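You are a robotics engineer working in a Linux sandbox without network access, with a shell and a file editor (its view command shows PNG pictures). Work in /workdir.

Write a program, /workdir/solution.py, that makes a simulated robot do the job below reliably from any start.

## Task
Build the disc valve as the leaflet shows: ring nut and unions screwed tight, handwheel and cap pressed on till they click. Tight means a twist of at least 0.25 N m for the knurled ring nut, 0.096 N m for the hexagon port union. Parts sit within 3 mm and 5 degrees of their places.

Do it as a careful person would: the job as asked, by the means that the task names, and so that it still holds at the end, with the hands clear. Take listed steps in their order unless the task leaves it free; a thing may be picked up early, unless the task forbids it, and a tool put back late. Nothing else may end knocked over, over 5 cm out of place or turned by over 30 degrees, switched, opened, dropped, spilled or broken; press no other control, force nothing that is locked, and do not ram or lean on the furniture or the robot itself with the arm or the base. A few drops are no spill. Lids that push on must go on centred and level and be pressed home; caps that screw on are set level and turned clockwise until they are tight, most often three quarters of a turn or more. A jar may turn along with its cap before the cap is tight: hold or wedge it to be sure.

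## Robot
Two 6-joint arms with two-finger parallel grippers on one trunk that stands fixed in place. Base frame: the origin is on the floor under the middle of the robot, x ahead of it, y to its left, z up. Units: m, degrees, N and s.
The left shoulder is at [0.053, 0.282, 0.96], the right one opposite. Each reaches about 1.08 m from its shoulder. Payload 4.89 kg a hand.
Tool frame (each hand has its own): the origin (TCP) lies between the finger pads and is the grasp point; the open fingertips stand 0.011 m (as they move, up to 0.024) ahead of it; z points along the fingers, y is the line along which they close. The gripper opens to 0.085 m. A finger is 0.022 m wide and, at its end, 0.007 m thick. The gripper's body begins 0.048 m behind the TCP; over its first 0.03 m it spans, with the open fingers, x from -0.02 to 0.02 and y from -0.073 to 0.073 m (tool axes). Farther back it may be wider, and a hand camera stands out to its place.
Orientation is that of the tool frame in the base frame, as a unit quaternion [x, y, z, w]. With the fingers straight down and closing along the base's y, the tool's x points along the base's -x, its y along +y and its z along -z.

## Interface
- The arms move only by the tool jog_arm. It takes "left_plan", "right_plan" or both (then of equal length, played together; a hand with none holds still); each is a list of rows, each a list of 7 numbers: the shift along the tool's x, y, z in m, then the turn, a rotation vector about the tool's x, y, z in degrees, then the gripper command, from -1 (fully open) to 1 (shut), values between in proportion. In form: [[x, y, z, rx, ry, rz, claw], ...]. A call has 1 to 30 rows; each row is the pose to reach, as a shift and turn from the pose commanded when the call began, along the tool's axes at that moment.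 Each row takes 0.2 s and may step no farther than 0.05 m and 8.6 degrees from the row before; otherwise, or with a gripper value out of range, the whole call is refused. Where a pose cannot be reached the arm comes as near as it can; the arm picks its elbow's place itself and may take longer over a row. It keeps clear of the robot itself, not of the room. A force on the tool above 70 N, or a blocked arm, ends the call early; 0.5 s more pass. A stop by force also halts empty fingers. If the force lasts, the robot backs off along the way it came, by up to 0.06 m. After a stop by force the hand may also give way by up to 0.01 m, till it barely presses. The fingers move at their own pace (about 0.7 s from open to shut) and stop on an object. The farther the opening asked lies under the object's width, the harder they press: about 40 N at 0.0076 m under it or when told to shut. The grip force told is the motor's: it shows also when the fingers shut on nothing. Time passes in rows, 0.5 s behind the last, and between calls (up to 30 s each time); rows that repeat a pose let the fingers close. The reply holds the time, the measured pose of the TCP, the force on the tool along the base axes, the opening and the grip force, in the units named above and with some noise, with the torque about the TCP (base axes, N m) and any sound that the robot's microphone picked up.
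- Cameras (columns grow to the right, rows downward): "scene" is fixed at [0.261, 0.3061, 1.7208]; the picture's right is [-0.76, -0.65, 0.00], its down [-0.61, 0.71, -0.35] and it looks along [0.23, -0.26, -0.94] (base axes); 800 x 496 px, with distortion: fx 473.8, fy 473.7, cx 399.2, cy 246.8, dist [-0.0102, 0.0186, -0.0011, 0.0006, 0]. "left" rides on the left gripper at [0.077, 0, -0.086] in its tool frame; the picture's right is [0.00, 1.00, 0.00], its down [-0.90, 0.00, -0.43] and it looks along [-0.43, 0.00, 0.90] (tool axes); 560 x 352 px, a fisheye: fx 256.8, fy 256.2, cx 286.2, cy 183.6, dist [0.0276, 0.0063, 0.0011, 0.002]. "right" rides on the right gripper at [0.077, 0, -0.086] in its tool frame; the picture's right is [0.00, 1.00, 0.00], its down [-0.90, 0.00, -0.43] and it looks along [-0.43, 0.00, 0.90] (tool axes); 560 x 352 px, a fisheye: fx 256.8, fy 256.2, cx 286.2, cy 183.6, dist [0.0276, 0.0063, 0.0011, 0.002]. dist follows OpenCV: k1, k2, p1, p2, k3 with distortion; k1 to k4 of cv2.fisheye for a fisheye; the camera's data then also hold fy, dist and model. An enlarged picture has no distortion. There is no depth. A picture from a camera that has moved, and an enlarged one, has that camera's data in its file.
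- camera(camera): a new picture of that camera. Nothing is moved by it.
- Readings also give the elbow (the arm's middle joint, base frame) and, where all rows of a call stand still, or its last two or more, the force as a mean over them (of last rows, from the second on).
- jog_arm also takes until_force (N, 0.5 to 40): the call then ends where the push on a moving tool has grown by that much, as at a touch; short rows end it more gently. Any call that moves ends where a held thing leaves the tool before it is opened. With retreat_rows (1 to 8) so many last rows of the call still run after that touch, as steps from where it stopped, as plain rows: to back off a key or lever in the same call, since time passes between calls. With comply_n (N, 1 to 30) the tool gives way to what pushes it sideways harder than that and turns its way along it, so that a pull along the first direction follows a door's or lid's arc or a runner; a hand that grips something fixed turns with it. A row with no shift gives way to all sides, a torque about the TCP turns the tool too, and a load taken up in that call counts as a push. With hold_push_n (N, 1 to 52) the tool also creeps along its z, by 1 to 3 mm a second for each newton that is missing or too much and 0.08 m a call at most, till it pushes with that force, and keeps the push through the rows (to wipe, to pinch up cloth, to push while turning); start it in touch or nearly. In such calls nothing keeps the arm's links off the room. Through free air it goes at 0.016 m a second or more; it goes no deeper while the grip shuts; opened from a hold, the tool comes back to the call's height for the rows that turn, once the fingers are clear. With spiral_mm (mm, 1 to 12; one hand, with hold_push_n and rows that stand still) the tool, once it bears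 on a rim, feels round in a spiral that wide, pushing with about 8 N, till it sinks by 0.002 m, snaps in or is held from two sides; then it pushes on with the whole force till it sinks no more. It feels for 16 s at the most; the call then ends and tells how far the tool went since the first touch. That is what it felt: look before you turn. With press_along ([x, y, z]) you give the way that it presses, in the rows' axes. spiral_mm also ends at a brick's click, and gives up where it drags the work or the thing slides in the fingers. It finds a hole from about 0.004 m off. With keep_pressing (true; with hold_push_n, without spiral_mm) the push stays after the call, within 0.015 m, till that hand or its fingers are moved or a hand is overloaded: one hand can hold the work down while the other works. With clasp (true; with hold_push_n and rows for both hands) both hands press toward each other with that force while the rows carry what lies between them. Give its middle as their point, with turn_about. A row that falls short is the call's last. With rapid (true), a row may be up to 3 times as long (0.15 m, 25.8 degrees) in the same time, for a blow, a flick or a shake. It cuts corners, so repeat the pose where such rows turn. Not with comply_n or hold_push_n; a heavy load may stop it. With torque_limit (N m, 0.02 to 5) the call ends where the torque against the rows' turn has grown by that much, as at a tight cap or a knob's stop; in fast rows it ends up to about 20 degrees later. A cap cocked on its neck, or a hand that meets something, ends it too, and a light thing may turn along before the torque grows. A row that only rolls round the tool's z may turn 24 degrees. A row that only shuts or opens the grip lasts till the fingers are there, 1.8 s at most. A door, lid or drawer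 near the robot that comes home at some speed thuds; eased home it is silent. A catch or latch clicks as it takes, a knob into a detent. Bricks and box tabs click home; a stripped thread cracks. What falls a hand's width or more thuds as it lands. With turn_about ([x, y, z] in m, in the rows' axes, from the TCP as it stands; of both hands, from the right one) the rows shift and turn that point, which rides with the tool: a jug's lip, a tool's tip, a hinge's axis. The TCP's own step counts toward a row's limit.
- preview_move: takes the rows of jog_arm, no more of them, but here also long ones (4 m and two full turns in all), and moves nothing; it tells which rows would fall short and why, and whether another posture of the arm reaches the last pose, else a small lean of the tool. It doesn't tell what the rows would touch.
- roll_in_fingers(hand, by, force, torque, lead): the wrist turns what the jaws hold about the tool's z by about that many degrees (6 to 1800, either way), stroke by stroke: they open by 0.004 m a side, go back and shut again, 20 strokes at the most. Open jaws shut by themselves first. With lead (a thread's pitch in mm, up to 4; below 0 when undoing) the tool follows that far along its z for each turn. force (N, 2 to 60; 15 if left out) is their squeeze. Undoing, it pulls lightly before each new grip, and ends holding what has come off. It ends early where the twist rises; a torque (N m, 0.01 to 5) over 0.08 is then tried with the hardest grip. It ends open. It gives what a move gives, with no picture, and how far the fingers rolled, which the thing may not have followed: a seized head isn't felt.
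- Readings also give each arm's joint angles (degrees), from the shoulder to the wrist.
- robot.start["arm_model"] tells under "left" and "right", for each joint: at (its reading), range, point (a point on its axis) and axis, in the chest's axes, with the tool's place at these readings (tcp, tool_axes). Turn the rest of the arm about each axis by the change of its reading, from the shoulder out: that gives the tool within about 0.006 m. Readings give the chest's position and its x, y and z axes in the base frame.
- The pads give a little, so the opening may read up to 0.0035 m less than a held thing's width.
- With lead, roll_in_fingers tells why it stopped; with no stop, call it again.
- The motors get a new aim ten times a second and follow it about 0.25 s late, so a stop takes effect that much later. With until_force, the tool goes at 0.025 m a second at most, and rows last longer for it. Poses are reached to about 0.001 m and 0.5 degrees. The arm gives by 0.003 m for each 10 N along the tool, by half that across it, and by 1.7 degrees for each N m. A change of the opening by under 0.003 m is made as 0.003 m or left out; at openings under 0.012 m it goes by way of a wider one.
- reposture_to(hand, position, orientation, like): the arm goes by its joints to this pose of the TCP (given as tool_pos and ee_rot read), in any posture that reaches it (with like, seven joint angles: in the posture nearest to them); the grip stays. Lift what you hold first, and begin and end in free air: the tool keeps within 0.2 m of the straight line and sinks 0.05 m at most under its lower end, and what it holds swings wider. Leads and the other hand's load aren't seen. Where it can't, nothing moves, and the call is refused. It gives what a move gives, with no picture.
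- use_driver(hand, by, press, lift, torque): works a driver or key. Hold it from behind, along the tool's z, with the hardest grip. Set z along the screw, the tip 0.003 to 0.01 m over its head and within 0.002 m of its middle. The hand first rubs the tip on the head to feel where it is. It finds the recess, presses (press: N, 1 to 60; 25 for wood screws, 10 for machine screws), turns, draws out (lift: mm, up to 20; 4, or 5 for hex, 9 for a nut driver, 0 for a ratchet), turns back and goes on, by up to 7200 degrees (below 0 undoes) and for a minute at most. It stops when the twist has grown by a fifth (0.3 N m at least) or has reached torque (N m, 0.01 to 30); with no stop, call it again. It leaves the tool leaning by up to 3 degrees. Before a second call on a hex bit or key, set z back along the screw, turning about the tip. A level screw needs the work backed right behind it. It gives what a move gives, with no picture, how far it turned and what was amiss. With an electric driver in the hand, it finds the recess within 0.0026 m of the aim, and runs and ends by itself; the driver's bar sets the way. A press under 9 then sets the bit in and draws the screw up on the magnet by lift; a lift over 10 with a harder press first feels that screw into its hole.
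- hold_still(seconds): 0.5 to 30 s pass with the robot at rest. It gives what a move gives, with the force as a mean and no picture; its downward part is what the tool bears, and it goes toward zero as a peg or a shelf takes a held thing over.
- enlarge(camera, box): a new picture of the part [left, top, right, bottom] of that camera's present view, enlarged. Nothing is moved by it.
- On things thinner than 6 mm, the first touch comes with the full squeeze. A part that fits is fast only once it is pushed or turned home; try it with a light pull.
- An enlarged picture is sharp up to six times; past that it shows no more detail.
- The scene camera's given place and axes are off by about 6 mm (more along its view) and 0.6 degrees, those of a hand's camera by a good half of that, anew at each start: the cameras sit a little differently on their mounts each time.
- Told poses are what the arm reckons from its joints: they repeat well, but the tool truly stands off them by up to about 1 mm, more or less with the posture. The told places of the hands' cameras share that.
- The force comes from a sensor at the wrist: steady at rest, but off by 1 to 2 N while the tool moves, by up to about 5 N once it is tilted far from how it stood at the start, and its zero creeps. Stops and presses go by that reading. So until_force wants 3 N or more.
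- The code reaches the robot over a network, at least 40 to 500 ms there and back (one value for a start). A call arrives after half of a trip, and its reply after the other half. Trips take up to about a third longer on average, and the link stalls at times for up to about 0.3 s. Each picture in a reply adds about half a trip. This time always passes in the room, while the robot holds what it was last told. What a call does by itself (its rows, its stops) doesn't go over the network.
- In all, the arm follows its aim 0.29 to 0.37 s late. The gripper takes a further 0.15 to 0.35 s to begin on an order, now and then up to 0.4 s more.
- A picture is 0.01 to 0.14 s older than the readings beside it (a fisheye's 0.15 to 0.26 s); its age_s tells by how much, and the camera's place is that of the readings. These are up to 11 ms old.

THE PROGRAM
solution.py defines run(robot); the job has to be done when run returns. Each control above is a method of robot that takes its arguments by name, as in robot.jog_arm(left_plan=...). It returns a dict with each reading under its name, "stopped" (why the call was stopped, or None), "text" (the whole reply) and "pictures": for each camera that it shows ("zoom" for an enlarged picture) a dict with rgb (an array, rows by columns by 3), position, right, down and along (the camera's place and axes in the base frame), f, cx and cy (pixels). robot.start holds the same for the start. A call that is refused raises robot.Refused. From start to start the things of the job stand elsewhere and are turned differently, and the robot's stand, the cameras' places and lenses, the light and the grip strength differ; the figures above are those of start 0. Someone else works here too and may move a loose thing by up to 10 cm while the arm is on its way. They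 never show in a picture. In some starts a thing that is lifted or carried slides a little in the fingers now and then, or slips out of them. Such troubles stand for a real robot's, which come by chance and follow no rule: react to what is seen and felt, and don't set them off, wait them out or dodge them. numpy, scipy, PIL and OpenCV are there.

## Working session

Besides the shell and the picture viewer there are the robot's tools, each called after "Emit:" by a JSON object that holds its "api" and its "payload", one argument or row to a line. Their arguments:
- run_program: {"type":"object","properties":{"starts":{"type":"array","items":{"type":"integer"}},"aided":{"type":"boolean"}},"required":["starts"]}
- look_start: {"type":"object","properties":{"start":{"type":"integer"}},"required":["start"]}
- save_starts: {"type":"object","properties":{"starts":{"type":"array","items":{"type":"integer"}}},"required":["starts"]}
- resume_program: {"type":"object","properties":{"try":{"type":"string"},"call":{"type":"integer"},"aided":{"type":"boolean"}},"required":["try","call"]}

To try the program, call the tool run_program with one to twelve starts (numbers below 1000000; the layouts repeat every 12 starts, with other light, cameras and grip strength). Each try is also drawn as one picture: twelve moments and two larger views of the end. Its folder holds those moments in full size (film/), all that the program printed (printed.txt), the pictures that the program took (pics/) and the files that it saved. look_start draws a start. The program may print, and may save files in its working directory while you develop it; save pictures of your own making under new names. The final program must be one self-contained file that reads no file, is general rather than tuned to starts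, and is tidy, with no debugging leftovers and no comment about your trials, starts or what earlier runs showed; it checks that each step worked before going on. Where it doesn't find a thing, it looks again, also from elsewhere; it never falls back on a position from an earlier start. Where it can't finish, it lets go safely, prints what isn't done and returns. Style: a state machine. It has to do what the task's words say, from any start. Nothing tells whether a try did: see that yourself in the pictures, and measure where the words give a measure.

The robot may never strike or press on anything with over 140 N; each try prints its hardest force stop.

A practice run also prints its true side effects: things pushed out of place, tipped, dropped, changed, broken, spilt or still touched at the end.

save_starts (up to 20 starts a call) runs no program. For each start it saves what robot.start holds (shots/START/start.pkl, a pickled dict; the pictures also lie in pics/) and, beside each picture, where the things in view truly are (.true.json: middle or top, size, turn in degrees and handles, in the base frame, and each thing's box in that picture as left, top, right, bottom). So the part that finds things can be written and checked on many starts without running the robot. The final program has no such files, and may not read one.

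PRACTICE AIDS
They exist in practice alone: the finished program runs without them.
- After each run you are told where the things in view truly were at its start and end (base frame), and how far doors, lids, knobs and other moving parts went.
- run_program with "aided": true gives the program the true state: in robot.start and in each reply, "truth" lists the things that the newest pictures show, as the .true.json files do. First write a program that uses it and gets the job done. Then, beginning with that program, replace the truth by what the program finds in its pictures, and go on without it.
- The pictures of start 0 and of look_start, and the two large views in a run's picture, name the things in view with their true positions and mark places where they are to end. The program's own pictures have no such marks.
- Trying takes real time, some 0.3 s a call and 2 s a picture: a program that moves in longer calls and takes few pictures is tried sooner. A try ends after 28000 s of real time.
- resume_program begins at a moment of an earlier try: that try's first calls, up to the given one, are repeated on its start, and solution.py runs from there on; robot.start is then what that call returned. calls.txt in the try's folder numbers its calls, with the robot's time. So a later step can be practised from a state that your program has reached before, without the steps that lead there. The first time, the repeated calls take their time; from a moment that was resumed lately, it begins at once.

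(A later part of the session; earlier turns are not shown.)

```bash
cd /workdir; cat src/a_base.py src/b_kin.py src/e_parts.py src/f_hand.py
```

```text
"""Builds the disc valve of the leaflet. One hand finds and fits the parts; the other steadies the body."""
import collections
import dataclasses
import functools
import itertools
import math
import re

import cv2
import numpy as np
from scipy import ndimage, optimize
from scipy.spatial.transform import Rotation

MM = 0.001
UP = np.array([0.0, 0.0, 1.0])


class Trouble(Exception):
    """A step did not go as planned; the state machine decides what follows."""


def require(condition, complaint):
    if not condition:
        raise Trouble(complaint)


# ---------------------------------------------------------------- geometry

def unit(v):
    v = np.asarray(v, float)
    return v / np.maximum(np.linalg.norm(v, axis=-1, keepdims=True), 1e-12)


def norm(v):
    return float(np.linalg.norm(v))


def angle(a, b):
    """Degrees between two directions."""
    return math.degrees(math.acos(np.clip(unit(a) @ unit(b), -1, 1)))


def heading(v):
    return math.degrees(math.atan2(v[1], v[0]))


def level(degrees):
    """The horizontal unit vector with this heading."""
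    return np.array([math.cos(math.radians(degrees)), math.sin(math.radians(degrees)), 0.0])


def wrap(degrees, period=360.0):
    return (degrees + period / 2) % period - period / 2


def turn(axis, degrees):
    return Rotation.from_rotvec(unit(axis) * degrees, degrees=True).as_matrix()


def turn_onto(a, b):
    """The shortest rotation that takes direction a to direction b."""
    axis = np.cross(a, b)
    if norm(axis) < 1e-9:
        axis = np.cross(a, [1.0, 0.3, 0.1])
    return turn(axis, angle(a, b))


def tipped(axis, tilt):
    """The direction that leans the same way as the axis, but by this tilt from the vertical."""
    return math.cos(math.radians(tilt)) * UP + math.sin(math.radians(tilt)) * level(heading(axis))


def tool_axes(yaw, lean=0.0):
    """Fingers down and camera facing the heading yaw; a positive lean raises the fingers that way."""
    return turn(UP, yaw) @ turn([0, 1, 0], -lean) @ np.diag([-1.0, 1.0, -1.0])


class Pose:
    """A rigid frame: axes R (columns) and origin p."""

    def __init__(self, R=None, p=None):
        self.R = np.eye(3) if R is None else np.array(R, float)
        self.p = np.zeros(3) if p is None else np.array(p, float)

    def __matmul__(self, other):
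        if isinstance(other, Pose):
            return Pose(self.R @ other.R, self.R @ other.p + self.p)
        return np.asarray(other, float) @ self.R.T + self.p

    @property
    def inv(self):
        return Pose(self.R.T, -self.R.T @ self.p)

    @property
    def z(self):
        return self.R[:, 2]

    def shifted(self, by):
        return Pose(self.R, self.p + by)

    def at_height(self, z):
        return Pose(self.R, [*self.p[:2], z])

    def turned(self, R, about):
        return Pose(R @ self.R, about + R @ (self.p - about))

    def nudged(self, step):
        """Shifted by step[:3] and turned about its origin by the rotation vector step[3:] (radians)."""
        return Pose(Rotation.from_rotvec(step[3:]).as_matrix() @ self.R, self.p + step[:3])

    def gap(self, other):
        """Distance and angle (degrees) to another pose."""
        return norm(other.p - self.p), math.degrees(Rotation.from_matrix(self.R.T @ other.R).magnitude())

    def line_to(self, other, step, step_degrees, laps=0):
        """Poses on the straight way to another pose, that one included, with extra laps about z."""
        local = self.R.T @ other.R
        swing = turn_onto(UP, local[:, 2])
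        roll = heading((swing.T @ local)[:, 0]) + 360 * laps
        swing = Rotation.from_matrix(swing).as_rotvec(degrees=True)
        count = max(1, math.ceil(norm(other.p - self.p) / step),
                    math.ceil(math.hypot(norm(swing), roll) / step_degrees))
        shares = np.arange(1, count + 1) / count
        turns = (Rotation.from_rotvec(np.outer(shares, swing), degrees=True)
                 * Rotation.from_rotvec(np.outer(shares, UP * roll), degrees=True)).as_matrix()
        return [Pose(self.R @ R, self.p + s * (other.p - self.p)) for s, R in zip(shares, turns)]


# ---------------------------------------------------------------- the robot's shape

def signed_angle(a, b, axis):
    """Degrees from a to b about the axis; a and b are square to it."""
    return np.degrees(np.arctan2(np.sum(np.cross(a, b) * axis, -1), np.sum(a * b, -1)))


class Linkage:
    """Closed-form inverse kinematics of one arm, in the posture that it has at the start."""

    UPPER_ARM = 8  # so many of the link spheres make up the upper arm

    def __init__(self, start, side):
        model = start["arm_model"][side]
        used = [k for k, axis in enumerate(model["axis"]) if norm(axis) > 0.5]
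        chest = Pose(np.array(start["chest axes"]).T, start["chest position"])
        self.used = used
        self.home = np.array(model["at"])[used]
        self.limits = np.array(model["range"])[used]
        self.axes = unit(np.array(model["axis"])[used] @ chest.R.T)
        self.points = chest @ np.array(model["point"])[used]
        tool = chest @ Pose(np.array(model["tool_axes"]).T, model["tcp"])
        a, p = self.axes, self.points
        wrist = p[5] + a[5] * ((p[4] - p[5]) @ a[5])
        self.tool_length = (tool.p - wrist) @ tool.z
        self.roll_sign = np.sign(a[5] @ tool.z)
        self.roll_home = signed_angle(a[4], tool.R[:, 0], a[5])
        self.wrist_link = (wrist - p[4]) @ a[4]
        self.wrist_sign = np.sign(a[4] @ np.cross(a[1], tool.z))
        self.bend_home = signed_angle(a[1], tool.z, a[4])
        self.offsets = (p[[1, 2, 4]] - p[0]) @ a[1]
        flat = lambda v: v - a[1] * (v @ a[1])
        self.upper, self.fore = flat(p[2] - p[1]), flat(p[3] - p[2])

    def solve(self, poses):
        """Joint angles, margin to the limits (degrees; below 0: out of reach) and link spheres."""
        a, base = self.axes, self.points[0]
        tcp, R = np.array([q.p for q in poses]), np.array([q.R for q in poses])
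        z = R[:, :, 2]
        wrist = tcp - self.tool_length * z
        radial = np.hypot(*(wrist - base)[:, :2].T)
        bearing = (np.arctan2(*(wrist - base)[:, 1::-1].T)
                   - np.arcsin(np.clip(self.offsets[2] / radial, -1, 1)))
        ahead = np.stack([np.cos(bearing), np.sin(bearing), 0 * bearing], 1)
        side = np.cross(UP, ahead)
        fifth = self.wrist_sign * unit(np.cross(side, z))
        knuckle = wrist - self.wrist_link * fifth
        x, height = np.sum((knuckle - base) * ahead, 1), (knuckle - base)[:, 2]
        span, l1, l2 = np.hypot(x, height), norm(self.upper), norm(self.fore)
        spread = np.arccos(np.clip((span ** 2 + l1 ** 2 - l2 ** 2) / (2 * span * l1), -1, 1))
        fold = np.arccos(np.clip((span ** 2 - l1 ** 2 - l2 ** 2) / (2 * l1 * l2), -1, 1))
        pitch = np.arctan2(x, height) - spread
        along = lambda t: np.sin(t)[:, None] * ahead + np.cos(t)[:, None] * UP
        upper, fore = l1 * along(pitch), l2 * along(pitch + fold)
        flip = np.sign(a[3] @ a[1])
        change = np.stack([
            signed_angle(a[1], side, a[0]),
            signed_angle(UP, upper, side) - signed_angle(UP, self.upper, a[1]),
            np.degrees(fold) - signed_angle(self.upper, self.fore, a[1]),
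            flip * (signed_angle(fore, fifth, side) - signed_angle(self.fore, a[4], a[1])),
            signed_angle(side, z, fifth) - self.bend_home,
            signed_angle(fifth, R[:, :, 0], self.roll_sign * z) - self.roll_home], 1)
        middle = self.limits.mean(1)
        joints = middle + wrap(self.home + change - middle)
        margin = np.minimum(joints - self.limits[:, 0], self.limits[:, 1] - joints).min(1)
        straight = np.degrees(np.arcsin(np.clip(np.linalg.norm(np.cross(side, z), axis=1), 0, 1)))
        margin = np.minimum.reduce([margin, straight - 12, np.degrees(fold) - 15,
                                    500 * (radial - abs(self.offsets[2]) - 0.05)])
        shoulder = base + self.offsets[0] * side
        elbow = base + self.offsets[1] * side + upper
        outward = -np.sign(self.offsets[2]) * side
        links = [(shoulder, shoulder + upper, 0.062, self.UPPER_ARM), (shoulder + upper, elbow, 0.068, 3),
                 (elbow, elbow + fore, 0.048, 10), (elbow + fore + 0.02 * outward, knuckle, 0.05, 4),
                 (knuckle - 0.02 * np.sign(self.wrist_link) * fifth, wrist, 0.05, 4),
                 (wrist - 0.02 * z, wrist + 0.07 * z, 0.046, 4)]
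        centres = np.stack([p + s * (q - p) for p, q, _, n in links for s in np.linspace(0, 1, n)], 1)
        radii = np.concatenate([[r] * n for _, _, r, n in links])
        return joints, margin, centres, radii



# ---------------------------------------------------------------- the kit

@dataclasses.dataclass(frozen=True, eq=False)
class Kind:
    """A sort of thing on the bench. Lengths are in mm.

    tint tells from a pixel's lightness, warmth and greenness, each compared with the black kit
    boards, whether it may belong to such a thing. sure is the least score that counts as seen.
    """

    name: str
    shape: object
    tint: object = None
    sure: float = 0.4
    lying: float = 90.0  # the tilt at which it lies on its side
    steady: float = 24.0  # the tilt from which it safely drops onto its foot
    hold: tuple = ()  # its width where the fingers take it from above, and their tips' height on it
    bands: tuple = ()  # (width, from height, to height) where it can be pinched from the side
    entry: float = 0.0  # its foot's height above the bench where it meets the valve,
    let_go: float = 0.0  # where the fingers have to leave it,
    home: float = 0.0  # and where it belongs
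    pitch: float = 0.0  # of its thread
    wrench: tuple = ()  # like hold, for the last twist
    twist: float = 0.0  # the torque (N m) that it gets then
    press: tuple = ()  # the opening of the fingers that push it home, and their force in N


def white(light, warm, green):
    return (light > 0.5) & (warm < 0.3) & (abs(green) < 0.08)


def nickel(light, warm, green):
    return (abs(green) < 0.09) & (warm < 0.45) & ((light > 0.65) | (light + 3 * warm > 0.15))


LEAFLET = Kind("leaflet", Leaflet(), sure=0.33)
BODY = Kind("valve body", Body())
CASE = Kind("gauge case", Case(), sure=0.45)
LARGE_BOARD = Kind("large board", Slab(200, 138, 16, holes=((68, 38.3, 5.5),), rings=(
    (-68, 38.3, 20.5), (0, 38.3, 23), (68, 38.3, 20.5), (-66, -34.7, 29.6), (3, -34.7, 15.5), (69, -34.7, 24.5))))
SMALL_BOARD = Kind("small board", Slab(164, 60, 16, holes=((-56, 0, 7), (0, 0, 7), (56, 0, 10.5)),
                                       rings=((-56, 0, 12.5), (0, 0, 12.5), (56, 0, 14.5))))
RING_GAUGE = Kind("ring gauge", Turned([(10, 0), (24, 0), (24, 21), (23, 22), (10.6, 22), (10, 21.4)]), white)
PLUG_GAUGE = Kind("plug gauge", Turned([(0, 0), (10, 0), (10, 23), (8.5, 24), (8.5, 70), (10, 70), (10, 79),
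                                        (9, 80), (0, 80)]), sure=0.33)
SEAT = Kind("seat", Turned([(6, 0), (17, 0), (18, 1), (18, 9), (17, 10), (6, 10), (5.2, 9.2), (5.2, 0.8)]),
            white, hold=(36, 4.5), bands=((36, 1, 9),), entry=38, let_go=34.3, home=16, press=(0, 8))
SPINDLE = Kind("spindle", Turned([(0, 0), (4, 0), (5, 1), (5, 8), (17.4, 8), (18, 8.6), (18, 11.4), (17.4, 12),
                                  (6, 12), (6, 53.1), (5.1, 54), (4.5, 54), (4.5, 65), (3.5, 66), (0, 66)]),
               lambda light, warm, green: (light > 0.12) & (warm < 0.3) & (abs(green) < 0.08), sure=0.38,
               lying=106, steady=-1, hold=(12, 40), bands=((12, 34, 50), (36, 8.6, 11.4)),
               entry=38, let_go=18, home=18, press=(0, 8))
BEARING = Kind("bearing", Turned([(7.2, 0), (12.6, 0), (13, 0.4), (13, 1.6), (12.6, 2), (8.5, 2), (8.5, 13.2),
                                  (7.7, 14), (6.7, 14), (6.2, 13.5), (6.2, 1)]),
               lambda light, warm, green: (warm > 0.12) & (abs(green) < 0.12), sure=0.35, lying=112,
               hold=(17, 4), bands=((17, 6, 13), (26, 0.4, 1.6)), entry=84, let_go=35, home=30)
BONNET = Kind("bonnet", Turned([(9.7, 0), (17, 0), (18, 1), (18, 5), (20.1, 5), (20.5, 5.4), (20.5, 8.6),
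                                (20.1, 9), (12, 9), (12, 28.2), (11.2, 29), (6.75, 29), (6.25, 28.5), (6.25, 13),
                                (8.7, 13), (8.7, 1)]),
              lambda light, warm, green: (green > 0.07) & (warm > 0.05), lying=114,
              hold=(24, 12), bands=((24, 19, 28), (41, 5.4, 8.6)), entry=84, let_go=33, home=33, press=(15, 10))
NUT = Kind("ring nut", Turned([(23.9, 0), (26.15, 0), (26.8, 0.8), (26.8, 13.4), (26.15, 14.2), (14.15, 14.2),
                               (13.35, 13.4), (13.35, 10), (23.1, 10), (23.1, 0.8)], smooth=(2, 3)),
           nickel, hold=(53.6, 3), bands=((53.6, 1, 13),), entry=84, let_go=37.5, home=33,
           pitch=1.5, wrench=(53.6, 3), twist=0.37)
UNION = Kind("port union", Union(), nickel, sure=0.22, steady=0, hold=(12.6, 19), bands=((19.6, 7.7, 16.3),),
             entry=24, let_go=22.4, home=17, pitch=1.337, wrench=(17, 10), twist=0.16)
HANDWHEEL = Kind("handwheel", Handwheel(), lambda light, warm, green: green < -0.17,
                 hold=(42.5, 6), bands=((43, 1, 18),), entry=84, let_go=73.2, home=72, press=(8, 33))
CAP = Kind("cap", Turned([(0, 0), (9.2, 0), (10, 0.8), (10, 5.8), (12, 5.8), (12, 13.9), (11, 15.1), (0, 15.1)]),
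           white, hold=(24, 7), bands=((24, 6, 14), (20, 1, 5)), entry=91, let_go=87.5, home=86.5, press=(6, 17))

WALL = Slab(4000, 100, 3000)
BOARDS = (LARGE_BOARD, SMALL_BOARD)
SUPPORTS = (BODY, CASE, *BOARDS)
FIXTURES = (LEAFLET, *SUPPORTS)
SMALL_THINGS = (HANDWHEEL, BONNET, RING_GAUGE, NUT, SEAT, SPINDLE, BEARING, PLUG_GAUGE, CAP, UNION, UNION)
STEPS = ((SEAT, 0), (SPINDLE, 0), (BEARING, 0), (BONNET, 0), (NUT, 0),
         (UNION, -Body.PORT), (UNION, Body.PORT), (HANDWHEEL, 0), (CAP, 0))


# ---------------------------------------------------------------- one arm with its gripper and camera

def camera_of(picture):
    axes = np.stack([picture["right"], picture["down"], picture["along"]], 1)
    return Pose(Rotation.from_matrix(axes).as_matrix(), picture["position"])


class Hand:
    """Turns poses into rows for one arm, and keeps its latest readings."""

    WIDEST = 0.085

    def __init__(self, robot, side):
        self.robot, self.side = robot, side
        self.linkage = Linkage(robot.start, side)
        self.clicks = self.knocks = 0
        self.note(robot.start)
        self.lens = robot.start["pictures"][side]
        self.told_mount = self.mount = self.pose.inv @ camera_of(self.lens)
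        self.claw = -1.0
        self.idle_force, self.idle_torque = self.force, self.torque
        self.load = self.held = None  # the shape in the fingers, and its pose in the tool frame

    def note(self, reply):
        side = self.side
        self.pose = Pose(Rotation.from_quat(reply[side + "_ee_rot"]).as_matrix(), reply[side + "_tool_pos"])
        self.opening = reply[side + "_opening"]
        self.force = np.array(reply.get(side + "_mean force", reply[side + "_contact_force"]))
        self.torque = np.array(reply[side + "_wrist_torque"])
        self.stopped = reply.get("stopped")
        self.knocks += bool(re.search(r"passed its limit|blocked", self.stopped or ""))
        self.clicks += bool(re.search(r"heard:.*(snap|click)", reply.get("text", "")))

    @property
    def yaw(self):
        return heading(self.pose.R[:, 1]) - 90

    def play(self, poses, **options):
        """Runs through the poses, a row each; tells whether the arm got to the end unstopped."""
        base = self.pose
        for first in range(0, len(poses), 30):
            steps = [base.inv @ pose for pose in poses[first:first + 30]]
            rows = [[*step.p.tolist(), *Rotation.from_matrix(step.R).as_rotvec(degrees=True).tolist(), self.claw]
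                    for step in steps]
            self.note(self.robot.jog_arm(**{self.side + "_plan": rows}, **options))
            base = base @ steps[-1]
            distance, degrees = base.gap(self.pose)
            if self.stopped or distance > 20 * MM or degrees > 10:
                return False
        return "hold_push_n" in options or (distance < 5 * MM and degrees < 3)

    def way_to(self, goal, step, start=None):
        """Poses straight to the goal, rolling the way that keeps the wrist within its range."""
        start = start or self.pose
        for laps in (0, 1, -1):
            poses = start.line_to(goal, step, 8.0, laps)
            if np.abs(np.diff(self.linkage.solve([start] + poses)[0], axis=0)).max() < 45:
                return poses
        return None

    def glide(self, goal, step=0.02, rest=0, **options):
        poses = self.way_to(goal, step)
        return poses is not None and self.play(poses + [goal] * rest, **options)

    def rise(self, by):
        """Goes straight up; where the hand has pressed, that takes more than one try."""
        goal = self.pose.shifted(by * UP)
        return any(self.glide(goal, 10 * MM) for _ in range(3))

    def feel_towards(self, goal, force):
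        """Creeps to the goal; tells whether it touched something on the way."""
        return not self.glide(goal, 3 * MM, until_force=force)

    def rolls(self, degrees, step):
        """Poses that roll the tool clockwise about its own axis."""
        count = max(1, math.ceil(abs(degrees) / step))
        return [self.pose @ Pose(turn(UP, degrees * (k + 1) / count)) for k in range(count)]

    def grip(self, opening):
        claw = float(np.clip(1 - 2 * opening / self.WIDEST, -1, 1))
        if abs(claw - self.claw) > 1e-3:
            self.claw = claw
            self.play([self.pose])

    def let_go(self, opening):
        self.grip(opening)
        self.load = self.held = None

    def carrying(self, goal, R):
        """The tool pose, turned as little from R as may be, that has the load's axis and middle at the goal's."""
        R = turn_onto(R @ self.held.z, goal.z) @ R
        return Pose(R, goal @ self.load.middle - R @ (self.held @ self.load.middle))

    def bear_down(self, force, **options):
        """Pushes down with this force, yielding to what pushes the fingers aside; tells whether it bears."""
        for share in (0.5, 1, 1):
            aside = 0.15 * MM * (self.force - self.idle_force) * [1, 1, 0] * (share > 0.5)
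            self.play([self.pose.shifted(aside)] * 7, hold_push_n=share * force,
                      press_along=(-self.pose.R[2]).tolist(), **options)
        return (self.force - self.idle_force)[2] > 0.6 * force

    def rest(self):
        self.note(self.robot.hold_still(seconds=0.5))

    def tare(self, count=1):
        """Notes what the wrist's sensor reads in free air, as the mean of so many readings."""
        readings = []
        for _ in range(count):
            self.rest()
            readings.append((self.force, self.torque))
        self.idle_force, self.idle_torque = np.mean(readings, axis=0)

    @property
    def twist(self):
        """The clockwise torque that the upright hand exerts."""
        return (self.torque - self.idle_torque)[2]

    def twist_to(self, torque, **options):
        """Turns clockwise in small steps until three readings show that torque; tells whether they about do."""
        twists = [0.0] * 3
        while len(twists) < 30 and sorted(twists)[-3] < torque:
            step = 5.5 * torque if twists[-1] < torque else 0.2
            require(self.play(self.rolls(step, step) * 4, **options), "the hand was stopped in turning")
            twists.append(self.twist)
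        return sorted(twists)[-3] > 0.87 * torque

    def snap(self, point, radius):
        """An enlarged picture of the ball round the point."""
        frame, camera = np.array(self.lens["rgb"].shape[1::-1]), self.pose @ self.mount
        half = self.lens["f"] * math.atan(radius / norm(point - camera.p))
        half = int(np.clip(half, frame[0] / 14, frame[1] / 2))
        middle = np.clip(np.round(to_pixels(self.lens, camera.inv @ point)), half, frame - half).astype(int)
        box = [*(middle - half).tolist(), *(middle + half).tolist()]
        picture = self.robot.enlarge(camera=self.side, box=box)["pictures"]["zoom"]
        self.pose = Pose(camera_of(picture).R @ self.told_mount.R.T, self.pose.p)
        return picture

    def blockers(self):
        load = [(self.load, self.pose @ self.held)] if self.load else []
        return [(gripper(self.opening), self.pose), *load]

    def view(self, point, radius):
        picture = self.snap(point, radius)
        return View(picture["rgb"], picture["f"], (picture["cx"], picture["cy"]), self.pose @ self.mount,
                    self.blockers())

    def map_view(self, point, reach, pixel_size):
        """A view straight down on the square round the point; a fine one is made of four pictures."""
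        if 2 * reach / pixel_size < 600:
            pictures = [self.snap(point, reach)]
        else:
            pictures = [self.snap(point + 0.62 * reach * level(self.yaw + 45 + 90 * k), 0.53 * reach)
                        for k in range(4)]
        view = overhead(pictures, self.pose @ self.mount, point, reach, pixel_size)
        view.blockers = self.blockers()
        return view

    def viewpoint(self, point, yaw, lean, distance):
        """The tool pose that has the point in the middle of the picture."""
        camera = Pose(tool_axes(yaw, lean)) @ self.mount
        return Pose(tool_axes(yaw, lean), point - distance * camera.z - camera.p)

    def lookout(self, point, yaw, aside=0.0):
        """The tool pose from which the camera overlooks the bench round the point."""
        eye = point + 0.54 * UP + 0.03 * level(yaw) + aside * level(yaw + 90)
        return Pose(tool_axes(yaw, -10), eye - tool_axes(yaw, -10) @ self.mount.p)

    def yaw_for_wrist(self, point, degrees):
        """The yaw at which the upright tool has its wrist that far clockwise of the middle of its range."""
        yaws = np.arange(0, 360, 2.0)
        wrist = self.linkage.solve([Pose(tool_axes(yaw), point) for yaw in yaws])[0][:, 5]
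        return yaws[np.abs(self.linkage.roll_sign * (wrist - self.linkage.limits[5].mean()) - degrees).argmin()]

    def parked(self, swing):
        """The tool pose with the arm drawn straight back from how it began, and swung outwards by so many degrees."""
        base = self.linkage.points[0]
        yaw = heading(self.linkage.axes[1]) - 90 + np.sign(base[1]) * swing
        return Pose(tool_axes(yaw), base + 0.27 * level(yaw) + self.linkage.offsets[2] * level(yaw + 90) + 0.23 * UP)
```

```bash
cd /workdir; cat src/g_bench.py
```

```text
# ---------------------------------------------------------------- what stands on the bench

def seek_body(view, ground):
    """The pose and score of the valve body in a view straight down on a bench of about that height."""
    poses, fits = stances(BODY.shape, [0], np.arange(-0.08, 0.081, 0.02)), [(None, 0.0)]
    for spot in blue_spots(view, ground + BODY.shape.height):
        spot = spot - BODY.shape.height * UP
        coarse = view.coarse(spot, 3 * MM)
        found = scan(BODY.shape, poses, [coarse], [coarse.edge_maps], spot, 30 * MM, 3 * MM)
        fits.append(best_fit(BODY.shape, [pose for _, pose in found[:4]], [view], [4, 2.5, 1.5, 1],
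                             [10, 10, 15, 0.02, 0.02, 3]))
    return max(fits, key=lambda fit: fit[1])


def likeness(kind, pose, views):
    """How far (0 to 1) enough of such a thing at this pose shows in its tint, in the best of the views."""
    if not kind.tint:
        return 1.0
    shares = [(view.tinted(kind.tint) & view.cover(kind.shape, pose)).sum()
              / (cv2.contourArea(view.outline(kind.shape, pose)) + 1) for view in views]
    return min(1.0, max(shares) / 0.4)


class Thing:
    """One thing of a kind. Its pose is None while it is lost or held."""

    def __init__(self, kind):
        self.kind, self.shape = kind, kind.shape
        self.pose, self.score = None, 0.0
        self.seen_at = None  # where it was before it was lost

    @property
    def middle(self):
        return self.pose @ self.shape.middle


class Bench:
    """The things that the camera has found, and the search for them."""

    ANY_TILT = np.linspace(0, 180, 13)
    LEVEL = [5, 5, 0.1, 0.02, 0.02, 3]  # the slack of a thing that stands flat on the bench top

    def __init__(self, body):
        self.loose = [Thing(kind) for kind in FIXTURES + SMALL_THINGS]
        self.body = self.loose[FIXTURES.index(BODY)]
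        self.body.pose = body
        self.top, self.facing = body.p[2], body.R
        self.black = None  # the tints of the kit boards
        self.fitted = []  # their poses are in the body's frame
        self.decoys = []  # (kind, pose) of what looked like a thing from afar, but not from near by
        self.walls = []  # the room is taken to end where the leaflet leans back to
        self.footholds = [body.p[:2]]  # places that are known to be over the bench top

    def move(self, thing, group=None, pose=None):
        """Takes the thing out of its group, and puts it into another one at this pose."""
        for former in (self.loose, self.fitted):
            if thing in former:
                former.remove(thing)
        if group is not None:
            group.append(thing)
        thing.pose = pose

    def dismiss(self, thing):
        """Notes that what is at the thing's place is something else."""
        self.decoys.append((thing.kind, thing.pose))
        thing.seen_at = thing.middle if thing.seen_at is None else thing.seen_at
        thing.pose = None

    def riders(self, body, *but):
        """The shape and pose of the parts on the valve, with the body at this pose."""
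        return [(t.shape, body @ t.pose) for t in self.fitted if body and t not in but]

    def solids(self, *but):
        """The shape and pose of everything that is known."""
        return [(t.shape, t.pose) for t in self.loose if t.pose and t not in but] + self.riders(self.body.pose, *but)

    def room(self, points, solids, most=20 * MM, floor=True):
        """How far each point is from the solids and the bench top, up to the most."""
        room = np.minimum(points[..., 2] - self.top, most) if floor else np.full(points.shape[:-1], most)
        flat = points.reshape(-1, 3)
        low, high = flat.min(0, initial=9), flat.max(0, initial=-9)
        for shape, pose in solids:
            middle = pose @ shape.middle
            if norm(middle - np.clip(middle, low, high)) < shape.size + most:
                beyond = np.linalg.norm(points - middle, axis=-1) - shape.size
                near = beyond < most
                room[near] = np.minimum(room[near], np.maximum(shape.distance(pose.inv @ points[near]), beyond[near]))
        return room

    def align(self, view, kinds):
        """Corrects the camera of a far view, so that it shows such things where they are known to be."""
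        known, seen = [], []
        for thing in (thing for thing in self.loose if thing.pose and thing.kind in kinds):
            pose, score = refine(thing.shape, thing.pose, [view], [4, 2.5, 1.5, 1, 0.6], self.LEVEL, self.solids(thing))
            if score > thing.kind.sure and pose.gap(thing.pose)[0] < 8 * MM:
                marks = thing.shape.skin[::math.ceil(len(thing.shape.skin) / 8)]
                known += list(thing.pose @ marks)
                seen += list(unit(view.camera.inv @ (pose @ marks)))
        if known:
            view.camera = solve_camera(view.camera, np.array(known), np.array(seen))

    def take_stock(self, views, centre, reach, kinds, wanted=()):
        """Follows the known things of these kinds and seeks the lost ones, the wanted in any pose.

        A thing that shows neither at its place nor as far round it as it may be moved is taken to be hidden.
        """
        for view in views:
            boards = np.any([view.cover(t.shape, t.pose) for t in self.loose if t.pose and t.kind in BOARDS], axis=0)
            if view.black is None and (boards & view.shown).sum() > 3000:
                view.black = self.black = np.median(view.tints[boards & view.shown], axis=0)
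        self.facing = self.body.pose.R if self.body.pose else self.facing
        things = [thing for thing in self.loose if thing.kind in kinds]
        for thing in things:
            if thing.pose and any(view.shows(thing.middle) for view in views):
                former, thing.seen_at, thing.pose = thing.pose, thing.middle, None
                fits = [self.fit(thing.kind, former, views)]
                if fits[0][0] < thing.score - 0.1:
                    fits += [self.fit(thing.kind, former.shifted(5 * MM * level(60 * k)), views) for k in range(6)]
                self.adopt([thing], fits)
                self.seek([thing], views, thing.seen_at, 0.11, wanted)
                if not thing.pose and thing is not self.body:
                    thing.pose, thing.score = former, 0.0
        self.seek(things, views, centre, reach, wanted)

    def seek(self, things, views, centre, reach, wanted):
        """Seeks the lost ones of these things: the unions last, as any small clutter looks like them."""
        for unions, any_pose in itertools.product((False, True), repeat=2):
            lost = [thing for thing in things if not thing.pose and (thing.kind is UNION) == unions
                    and (thing.kind in wanted or not any_pose)]
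            tilts = self.ANY_TILT if any_pose else [UNION.lying * unions]
            self.adopt(lost, [self.fit(kind, guess, views) for kind in dict.fromkeys(thing.kind for thing in lost)
                              for guess in self.guesses(kind, tilts, views, centre, reach, BOARDS)])

    def suspect(self, thing, views, centre, reach, count):
        """Gives a lost thing a pose that is worth a closer look, another one at each count.

        By turns that is a place on the valve, if it was lost near there, and its best fit, however poor.
        """
        if count % 2 == 0 and self.body.pose and thing.seen_at is not None:
            places = [self.body.pose @ Pose(None, [x * MM, 0, 38 * MM]) for x in (0, -50, 50)]
            places = sorted((norm((place.p - thing.seen_at)[:2]), k, place) for k, place in enumerate(places))
            if places[0][0] < 0.08:
                thing.pose = places[count // 2 % 3][2]
                return
        guesses = self.guesses(thing.kind, self.ANY_TILT, views, centre, reach, SUPPORTS)
        self.adopt([thing], [self.fit(thing.kind, guess, views) for guess in guesses
                             if self.inland(guess.p) > -40 * MM], 0.4)

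    def inland(self, point):
        """How far the point lies within the outline of the footholds; below 0 outside."""
        return cv2.pointPolygonTest(cv2.convexHull(np.float32(self.footholds)), point[:2].tolist(), True)

    def guesses(self, kind, tilts, views, centre, reach, supports):
        """Poses at which the views show edges like those of this kind that nothing known explains."""
        shape, large, ground = kind.shape, kind in FIXTURES, np.array([*centre[:2], self.top])
        step = 3 * MM if large else 1.3 * MM
        below = [thing for thing in self.loose if thing.pose and thing.kind in supports and not large]
        known = self.solids(*below) + [(shape, pose) for other, pose in self.decoys if other is kind]
        coarse, maps = [view.coarse(ground, 1.1 * step) for view in views], []
        for view, small in zip(views, coarse):
            gate = cv2.dilate(np.uint8(view.tinted(kind.tint)), np.ones((11, 11)))
            gate = cv2.resize(gate, small.shown.shape[::-1], interpolation=cv2.INTER_NEAREST) > 0
            for other, pose in known:
                gate &= ~small.cover(other, pose) & ~small.tracing(other, pose, 2.8 * MM)
            maps.append(small.edge_maps * gate)
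        poses = stances(shape, tilts, np.arange(0, max((t.shape.height for t in below), default=0) + MM, 8 * MM))
        if max(tilts) > 0:
            unexplained = [layers * ~np.any([view.tracing(t.shape, t.pose, 2.8 * MM) for t in below], axis=0)
                           for view, layers in zip(coarse, maps)]
            return [pose for spot in busy_spots(coarse, unexplained, min(shape.size, 25 * MM), ground, reach, 4)
                    for pose in distinct(scan(shape, poses, coarse, maps, spot, shape.size, step), 6)]
        count = 1 if large else math.ceil(reach / 0.06)
        middles = ((np.arange(count) + 0.5) * 2 / count - 1) * reach
        found = [pair for x, y in itertools.product(middles, middles)
                 for pair in scan(shape, poses, coarse, maps, ground + [x, y, 0], reach / count, step)[:3]]
        return [pose for _, pose in sorted(found, key=lambda pair: -pair[0])[:10]]

    def fit(self, kind, guess, views):
        """The guess refined, and a score for how well edges and tint agree with the kind."""
        if kind is BODY and angle(guess.R[:, 0], self.facing[:, 0]) > 90:
            guess = guess @ Pose(turn(UP, 180))
        slack, others = [3, 3, 6, 6, 6, 10], self.solids() + self.riders(kind is BODY and guess)
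        if kind in FIXTURES:
            guess, slack = Pose(turn(UP, heading(guess.R[:, 0])), guess.p).at_height(self.top), self.LEVEL
        pose, score = refine(kind.shape, guess, views, [2.5, 1.5, 1, 0.6], slack, others)
        return score * likeness(kind, pose, views), kind, pose

    def adopt(self, things, fits, strictness=1.0):
        """Gives the lost things fits that rest on something: the best first, and those near where they were."""
        def merit(pair):
            thing, (score, _, pose) = pair
            return score - (0 if thing.seen_at is None else 0.5 * norm(pose @ thing.shape.middle - thing.seen_at))

        for thing, (score, kind, pose) in sorted(itertools.product(things, fits), key=merit, reverse=True):
            if (kind is thing.kind and not thing.pose and score > strictness * kind.sure
                    and (kind in FIXTURES or self.rests(thing, pose))):
                thing.pose, thing.score = pose, score
                if kind in SUPPORTS:
                    self.footholds += list((pose @ kind.shape.skin)[::8, :2])
                elif kind is LEAFLET:
                    self.walls = self.walls or [(WALL, pose @ Pose(None, [0, 0.21, -1]))]
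                elif score > 0.4 and kind is not UNION:
                    self.footholds.append(thing.middle[:2])

    def rests(self, thing, pose):
        """Whether at this pose the thing would lie on something, and in nothing."""
        shape = thing.shape
        rivals = [(t.shape, t.pose) for t in self.loose if t.pose and t.kind not in FIXTURES and t is not thing]
        rivals += [rider for rider in self.riders(self.body.pose) if rider[0] is shape]
        crowded = any(norm(at @ other.middle - pose @ shape.middle) < 0.5 * (other.size + shape.size)
                      for other, at in rivals)
        return not crowded and abs(self.room(pose @ shape.skin, self.solids(thing)).min()) < 6 * MM

    def close_fit(self, thing, views, reach):
        """The pose and score of the thing in close views, within reach of where it was thought to be."""
        shape, others = thing.shape, self.solids(thing)
        for view in views:  # the hand's shadow falls into close views, so any lightness passes there
            view.black = None if self.black is None else self.black * [0, 1, 1]

        def attempt(guesses):
            fits = [refine(shape, guess, views, [1.5, 1, 0.6, 0.4, 0.25], [3, 3, 3, 8, 8, 8], others)
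                    for guess in guesses]
            return max(((pose, score * likeness(thing.kind, pose, views) * self.rests(thing, pose))
                        for pose, score in fits), key=lambda fit: fit[1])

        def search(heights, reach, known):
            coarse = [view.coarse(ground, 1 * MM) for view in views]
            maps = [view.edge_maps * ~np.any([view.tracing(*solid, 1.2 * MM) for solid in known], axis=0)
                    for view in coarse]
            found = scan(shape, stances(shape, self.ANY_TILT, heights), coarse, maps, ground, reach, 1 * MM)
            return distinct([pair for pair in found[:150] if self.rests(thing, pair[1])], 10)

        ground = np.array([*thing.middle[:2], self.top])
        pose, score = attempt([thing.pose])
        if score < 0.55 or angle(pose.z, UP) > 8:
            heights = [0] + [t.shape.height for t in self.loose if t.pose and t.kind in SUPPORTS
                             and t.shape.distance(t.pose.inv @ ground) < reach]
            heights.append(max((thing.pose @ shape.skin)[:, 2].min() - self.top, 0))
            heights = np.unique(np.round(np.array(heights) / (4 * MM))) * 4 * MM
            pose, score = attempt([pose] + search(heights, reach, []))
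        if score < thing.kind.sure + 0.15:  # it may lean on something, or lie on the valve
            near = [(other, at) for other, at in others
                    if other is not LEAFLET.shape and other.distance(at.inv @ ground) < 2 * reach]
            highest = max([(at @ other.skin)[:, 2].max() - self.top for other, at in near], default=0)
            pose, score = attempt([pose] + search(np.arange(0, highest + 3 * MM, 5 * MM), 1.4 * reach, near))
        if thing.kind is UNION:
            pose, score = attempt([pose, pose @ Pose(turn([1, 0, 0], 180), 24 * MM * UP)])
        if thing.kind is SEAT and pose.z[2] < 0:
            pose = pose.turned(turn(pose.R[:, 0], 180), pose @ shape.middle)
        for tilt in (0, thing.kind.lying, 180):
            axis = tipped(pose.z, tilt)
            if angle(axis, pose.z) < 5:
                guess = pose.turned(turn_onto(pose.z, axis), pose @ shape.middle)
                settled = refine(shape, guess, views, FINE, [2, 2, 2, 0.02, 0.02, 5], others)
                pose = settled[0] if settled[1] > score - 0.05 else pose
        return pose, score

    def follow_neighbours(self, thing, views):
        """Corrects the poses of what stands next to the thing, from close views of it."""
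        for other in self.loose:
            if (other.pose and other is not thing and other.kind not in (LEAFLET, BODY)
                    and other.shape.distance(other.pose.inv @ thing.middle) < 38 * MM):
                slack = [1.5, 1.5, 0.1, 0.02, 0.02, 0.2] if other.kind in FIXTURES else [1.5, 1.5, 1.5, 3, 3, 3]
                pose, score = refine(other.shape, other.pose, views, [2.5, 1.5, 1, 0.6], slack, self.solids(other))
                if score > other.kind.sure + 0.1:
                    other.pose = pose

    def follow_body(self, view):
        """Corrects the body's pose from a close view; tells whether the body was about where expected."""
        body = self.body
        guesses = [body.pose.turned(turn(UP, change), body.pose.p) for change in (0, -6, 6, -14, 14)]
        pose, score = best_fit(body.shape, guesses, [view], [3, 2] + FINE, [3, 3, 0.2, 0.02, 0.02, 3],
                               self.solids(body))
        if score > BODY.sure:
            body.pose = Pose(turn(UP, heading(pose.R[:, 0])), pose.p).at_height(self.top)
        return score > BODY.sure

    def follow_part(self, part, view, place, heights):
        """Measures how the part sits at that place of the valve; tells whether it is there, and upright."""
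        body, shape = self.body.pose, part.shape
        guesses = [body @ Pose(turn(UP, spin), [place, 0, height * MM]) for height in heights
                   for spin in np.arange(0, shape.period or 1, 10)]
        attempt = lambda tilt: best_fit(shape, guesses, [view], FINE, [0.3, 0.3, 6, tilt, tilt, 10], self.solids(part))
        pose, score = attempt(3)
        if angle(pose.z, UP) > 2 and (upright := attempt(0.3))[1] > score - 0.05:
            pose, score = upright
        pose = body.inv @ pose
        seen = score > part.kind.sure + 0.1 and norm(pose.p[:2] - [place, 0]) < 2 * MM and angle(pose.z, UP) < 8
        if seen:
            part.pose = pose
        return seen
```

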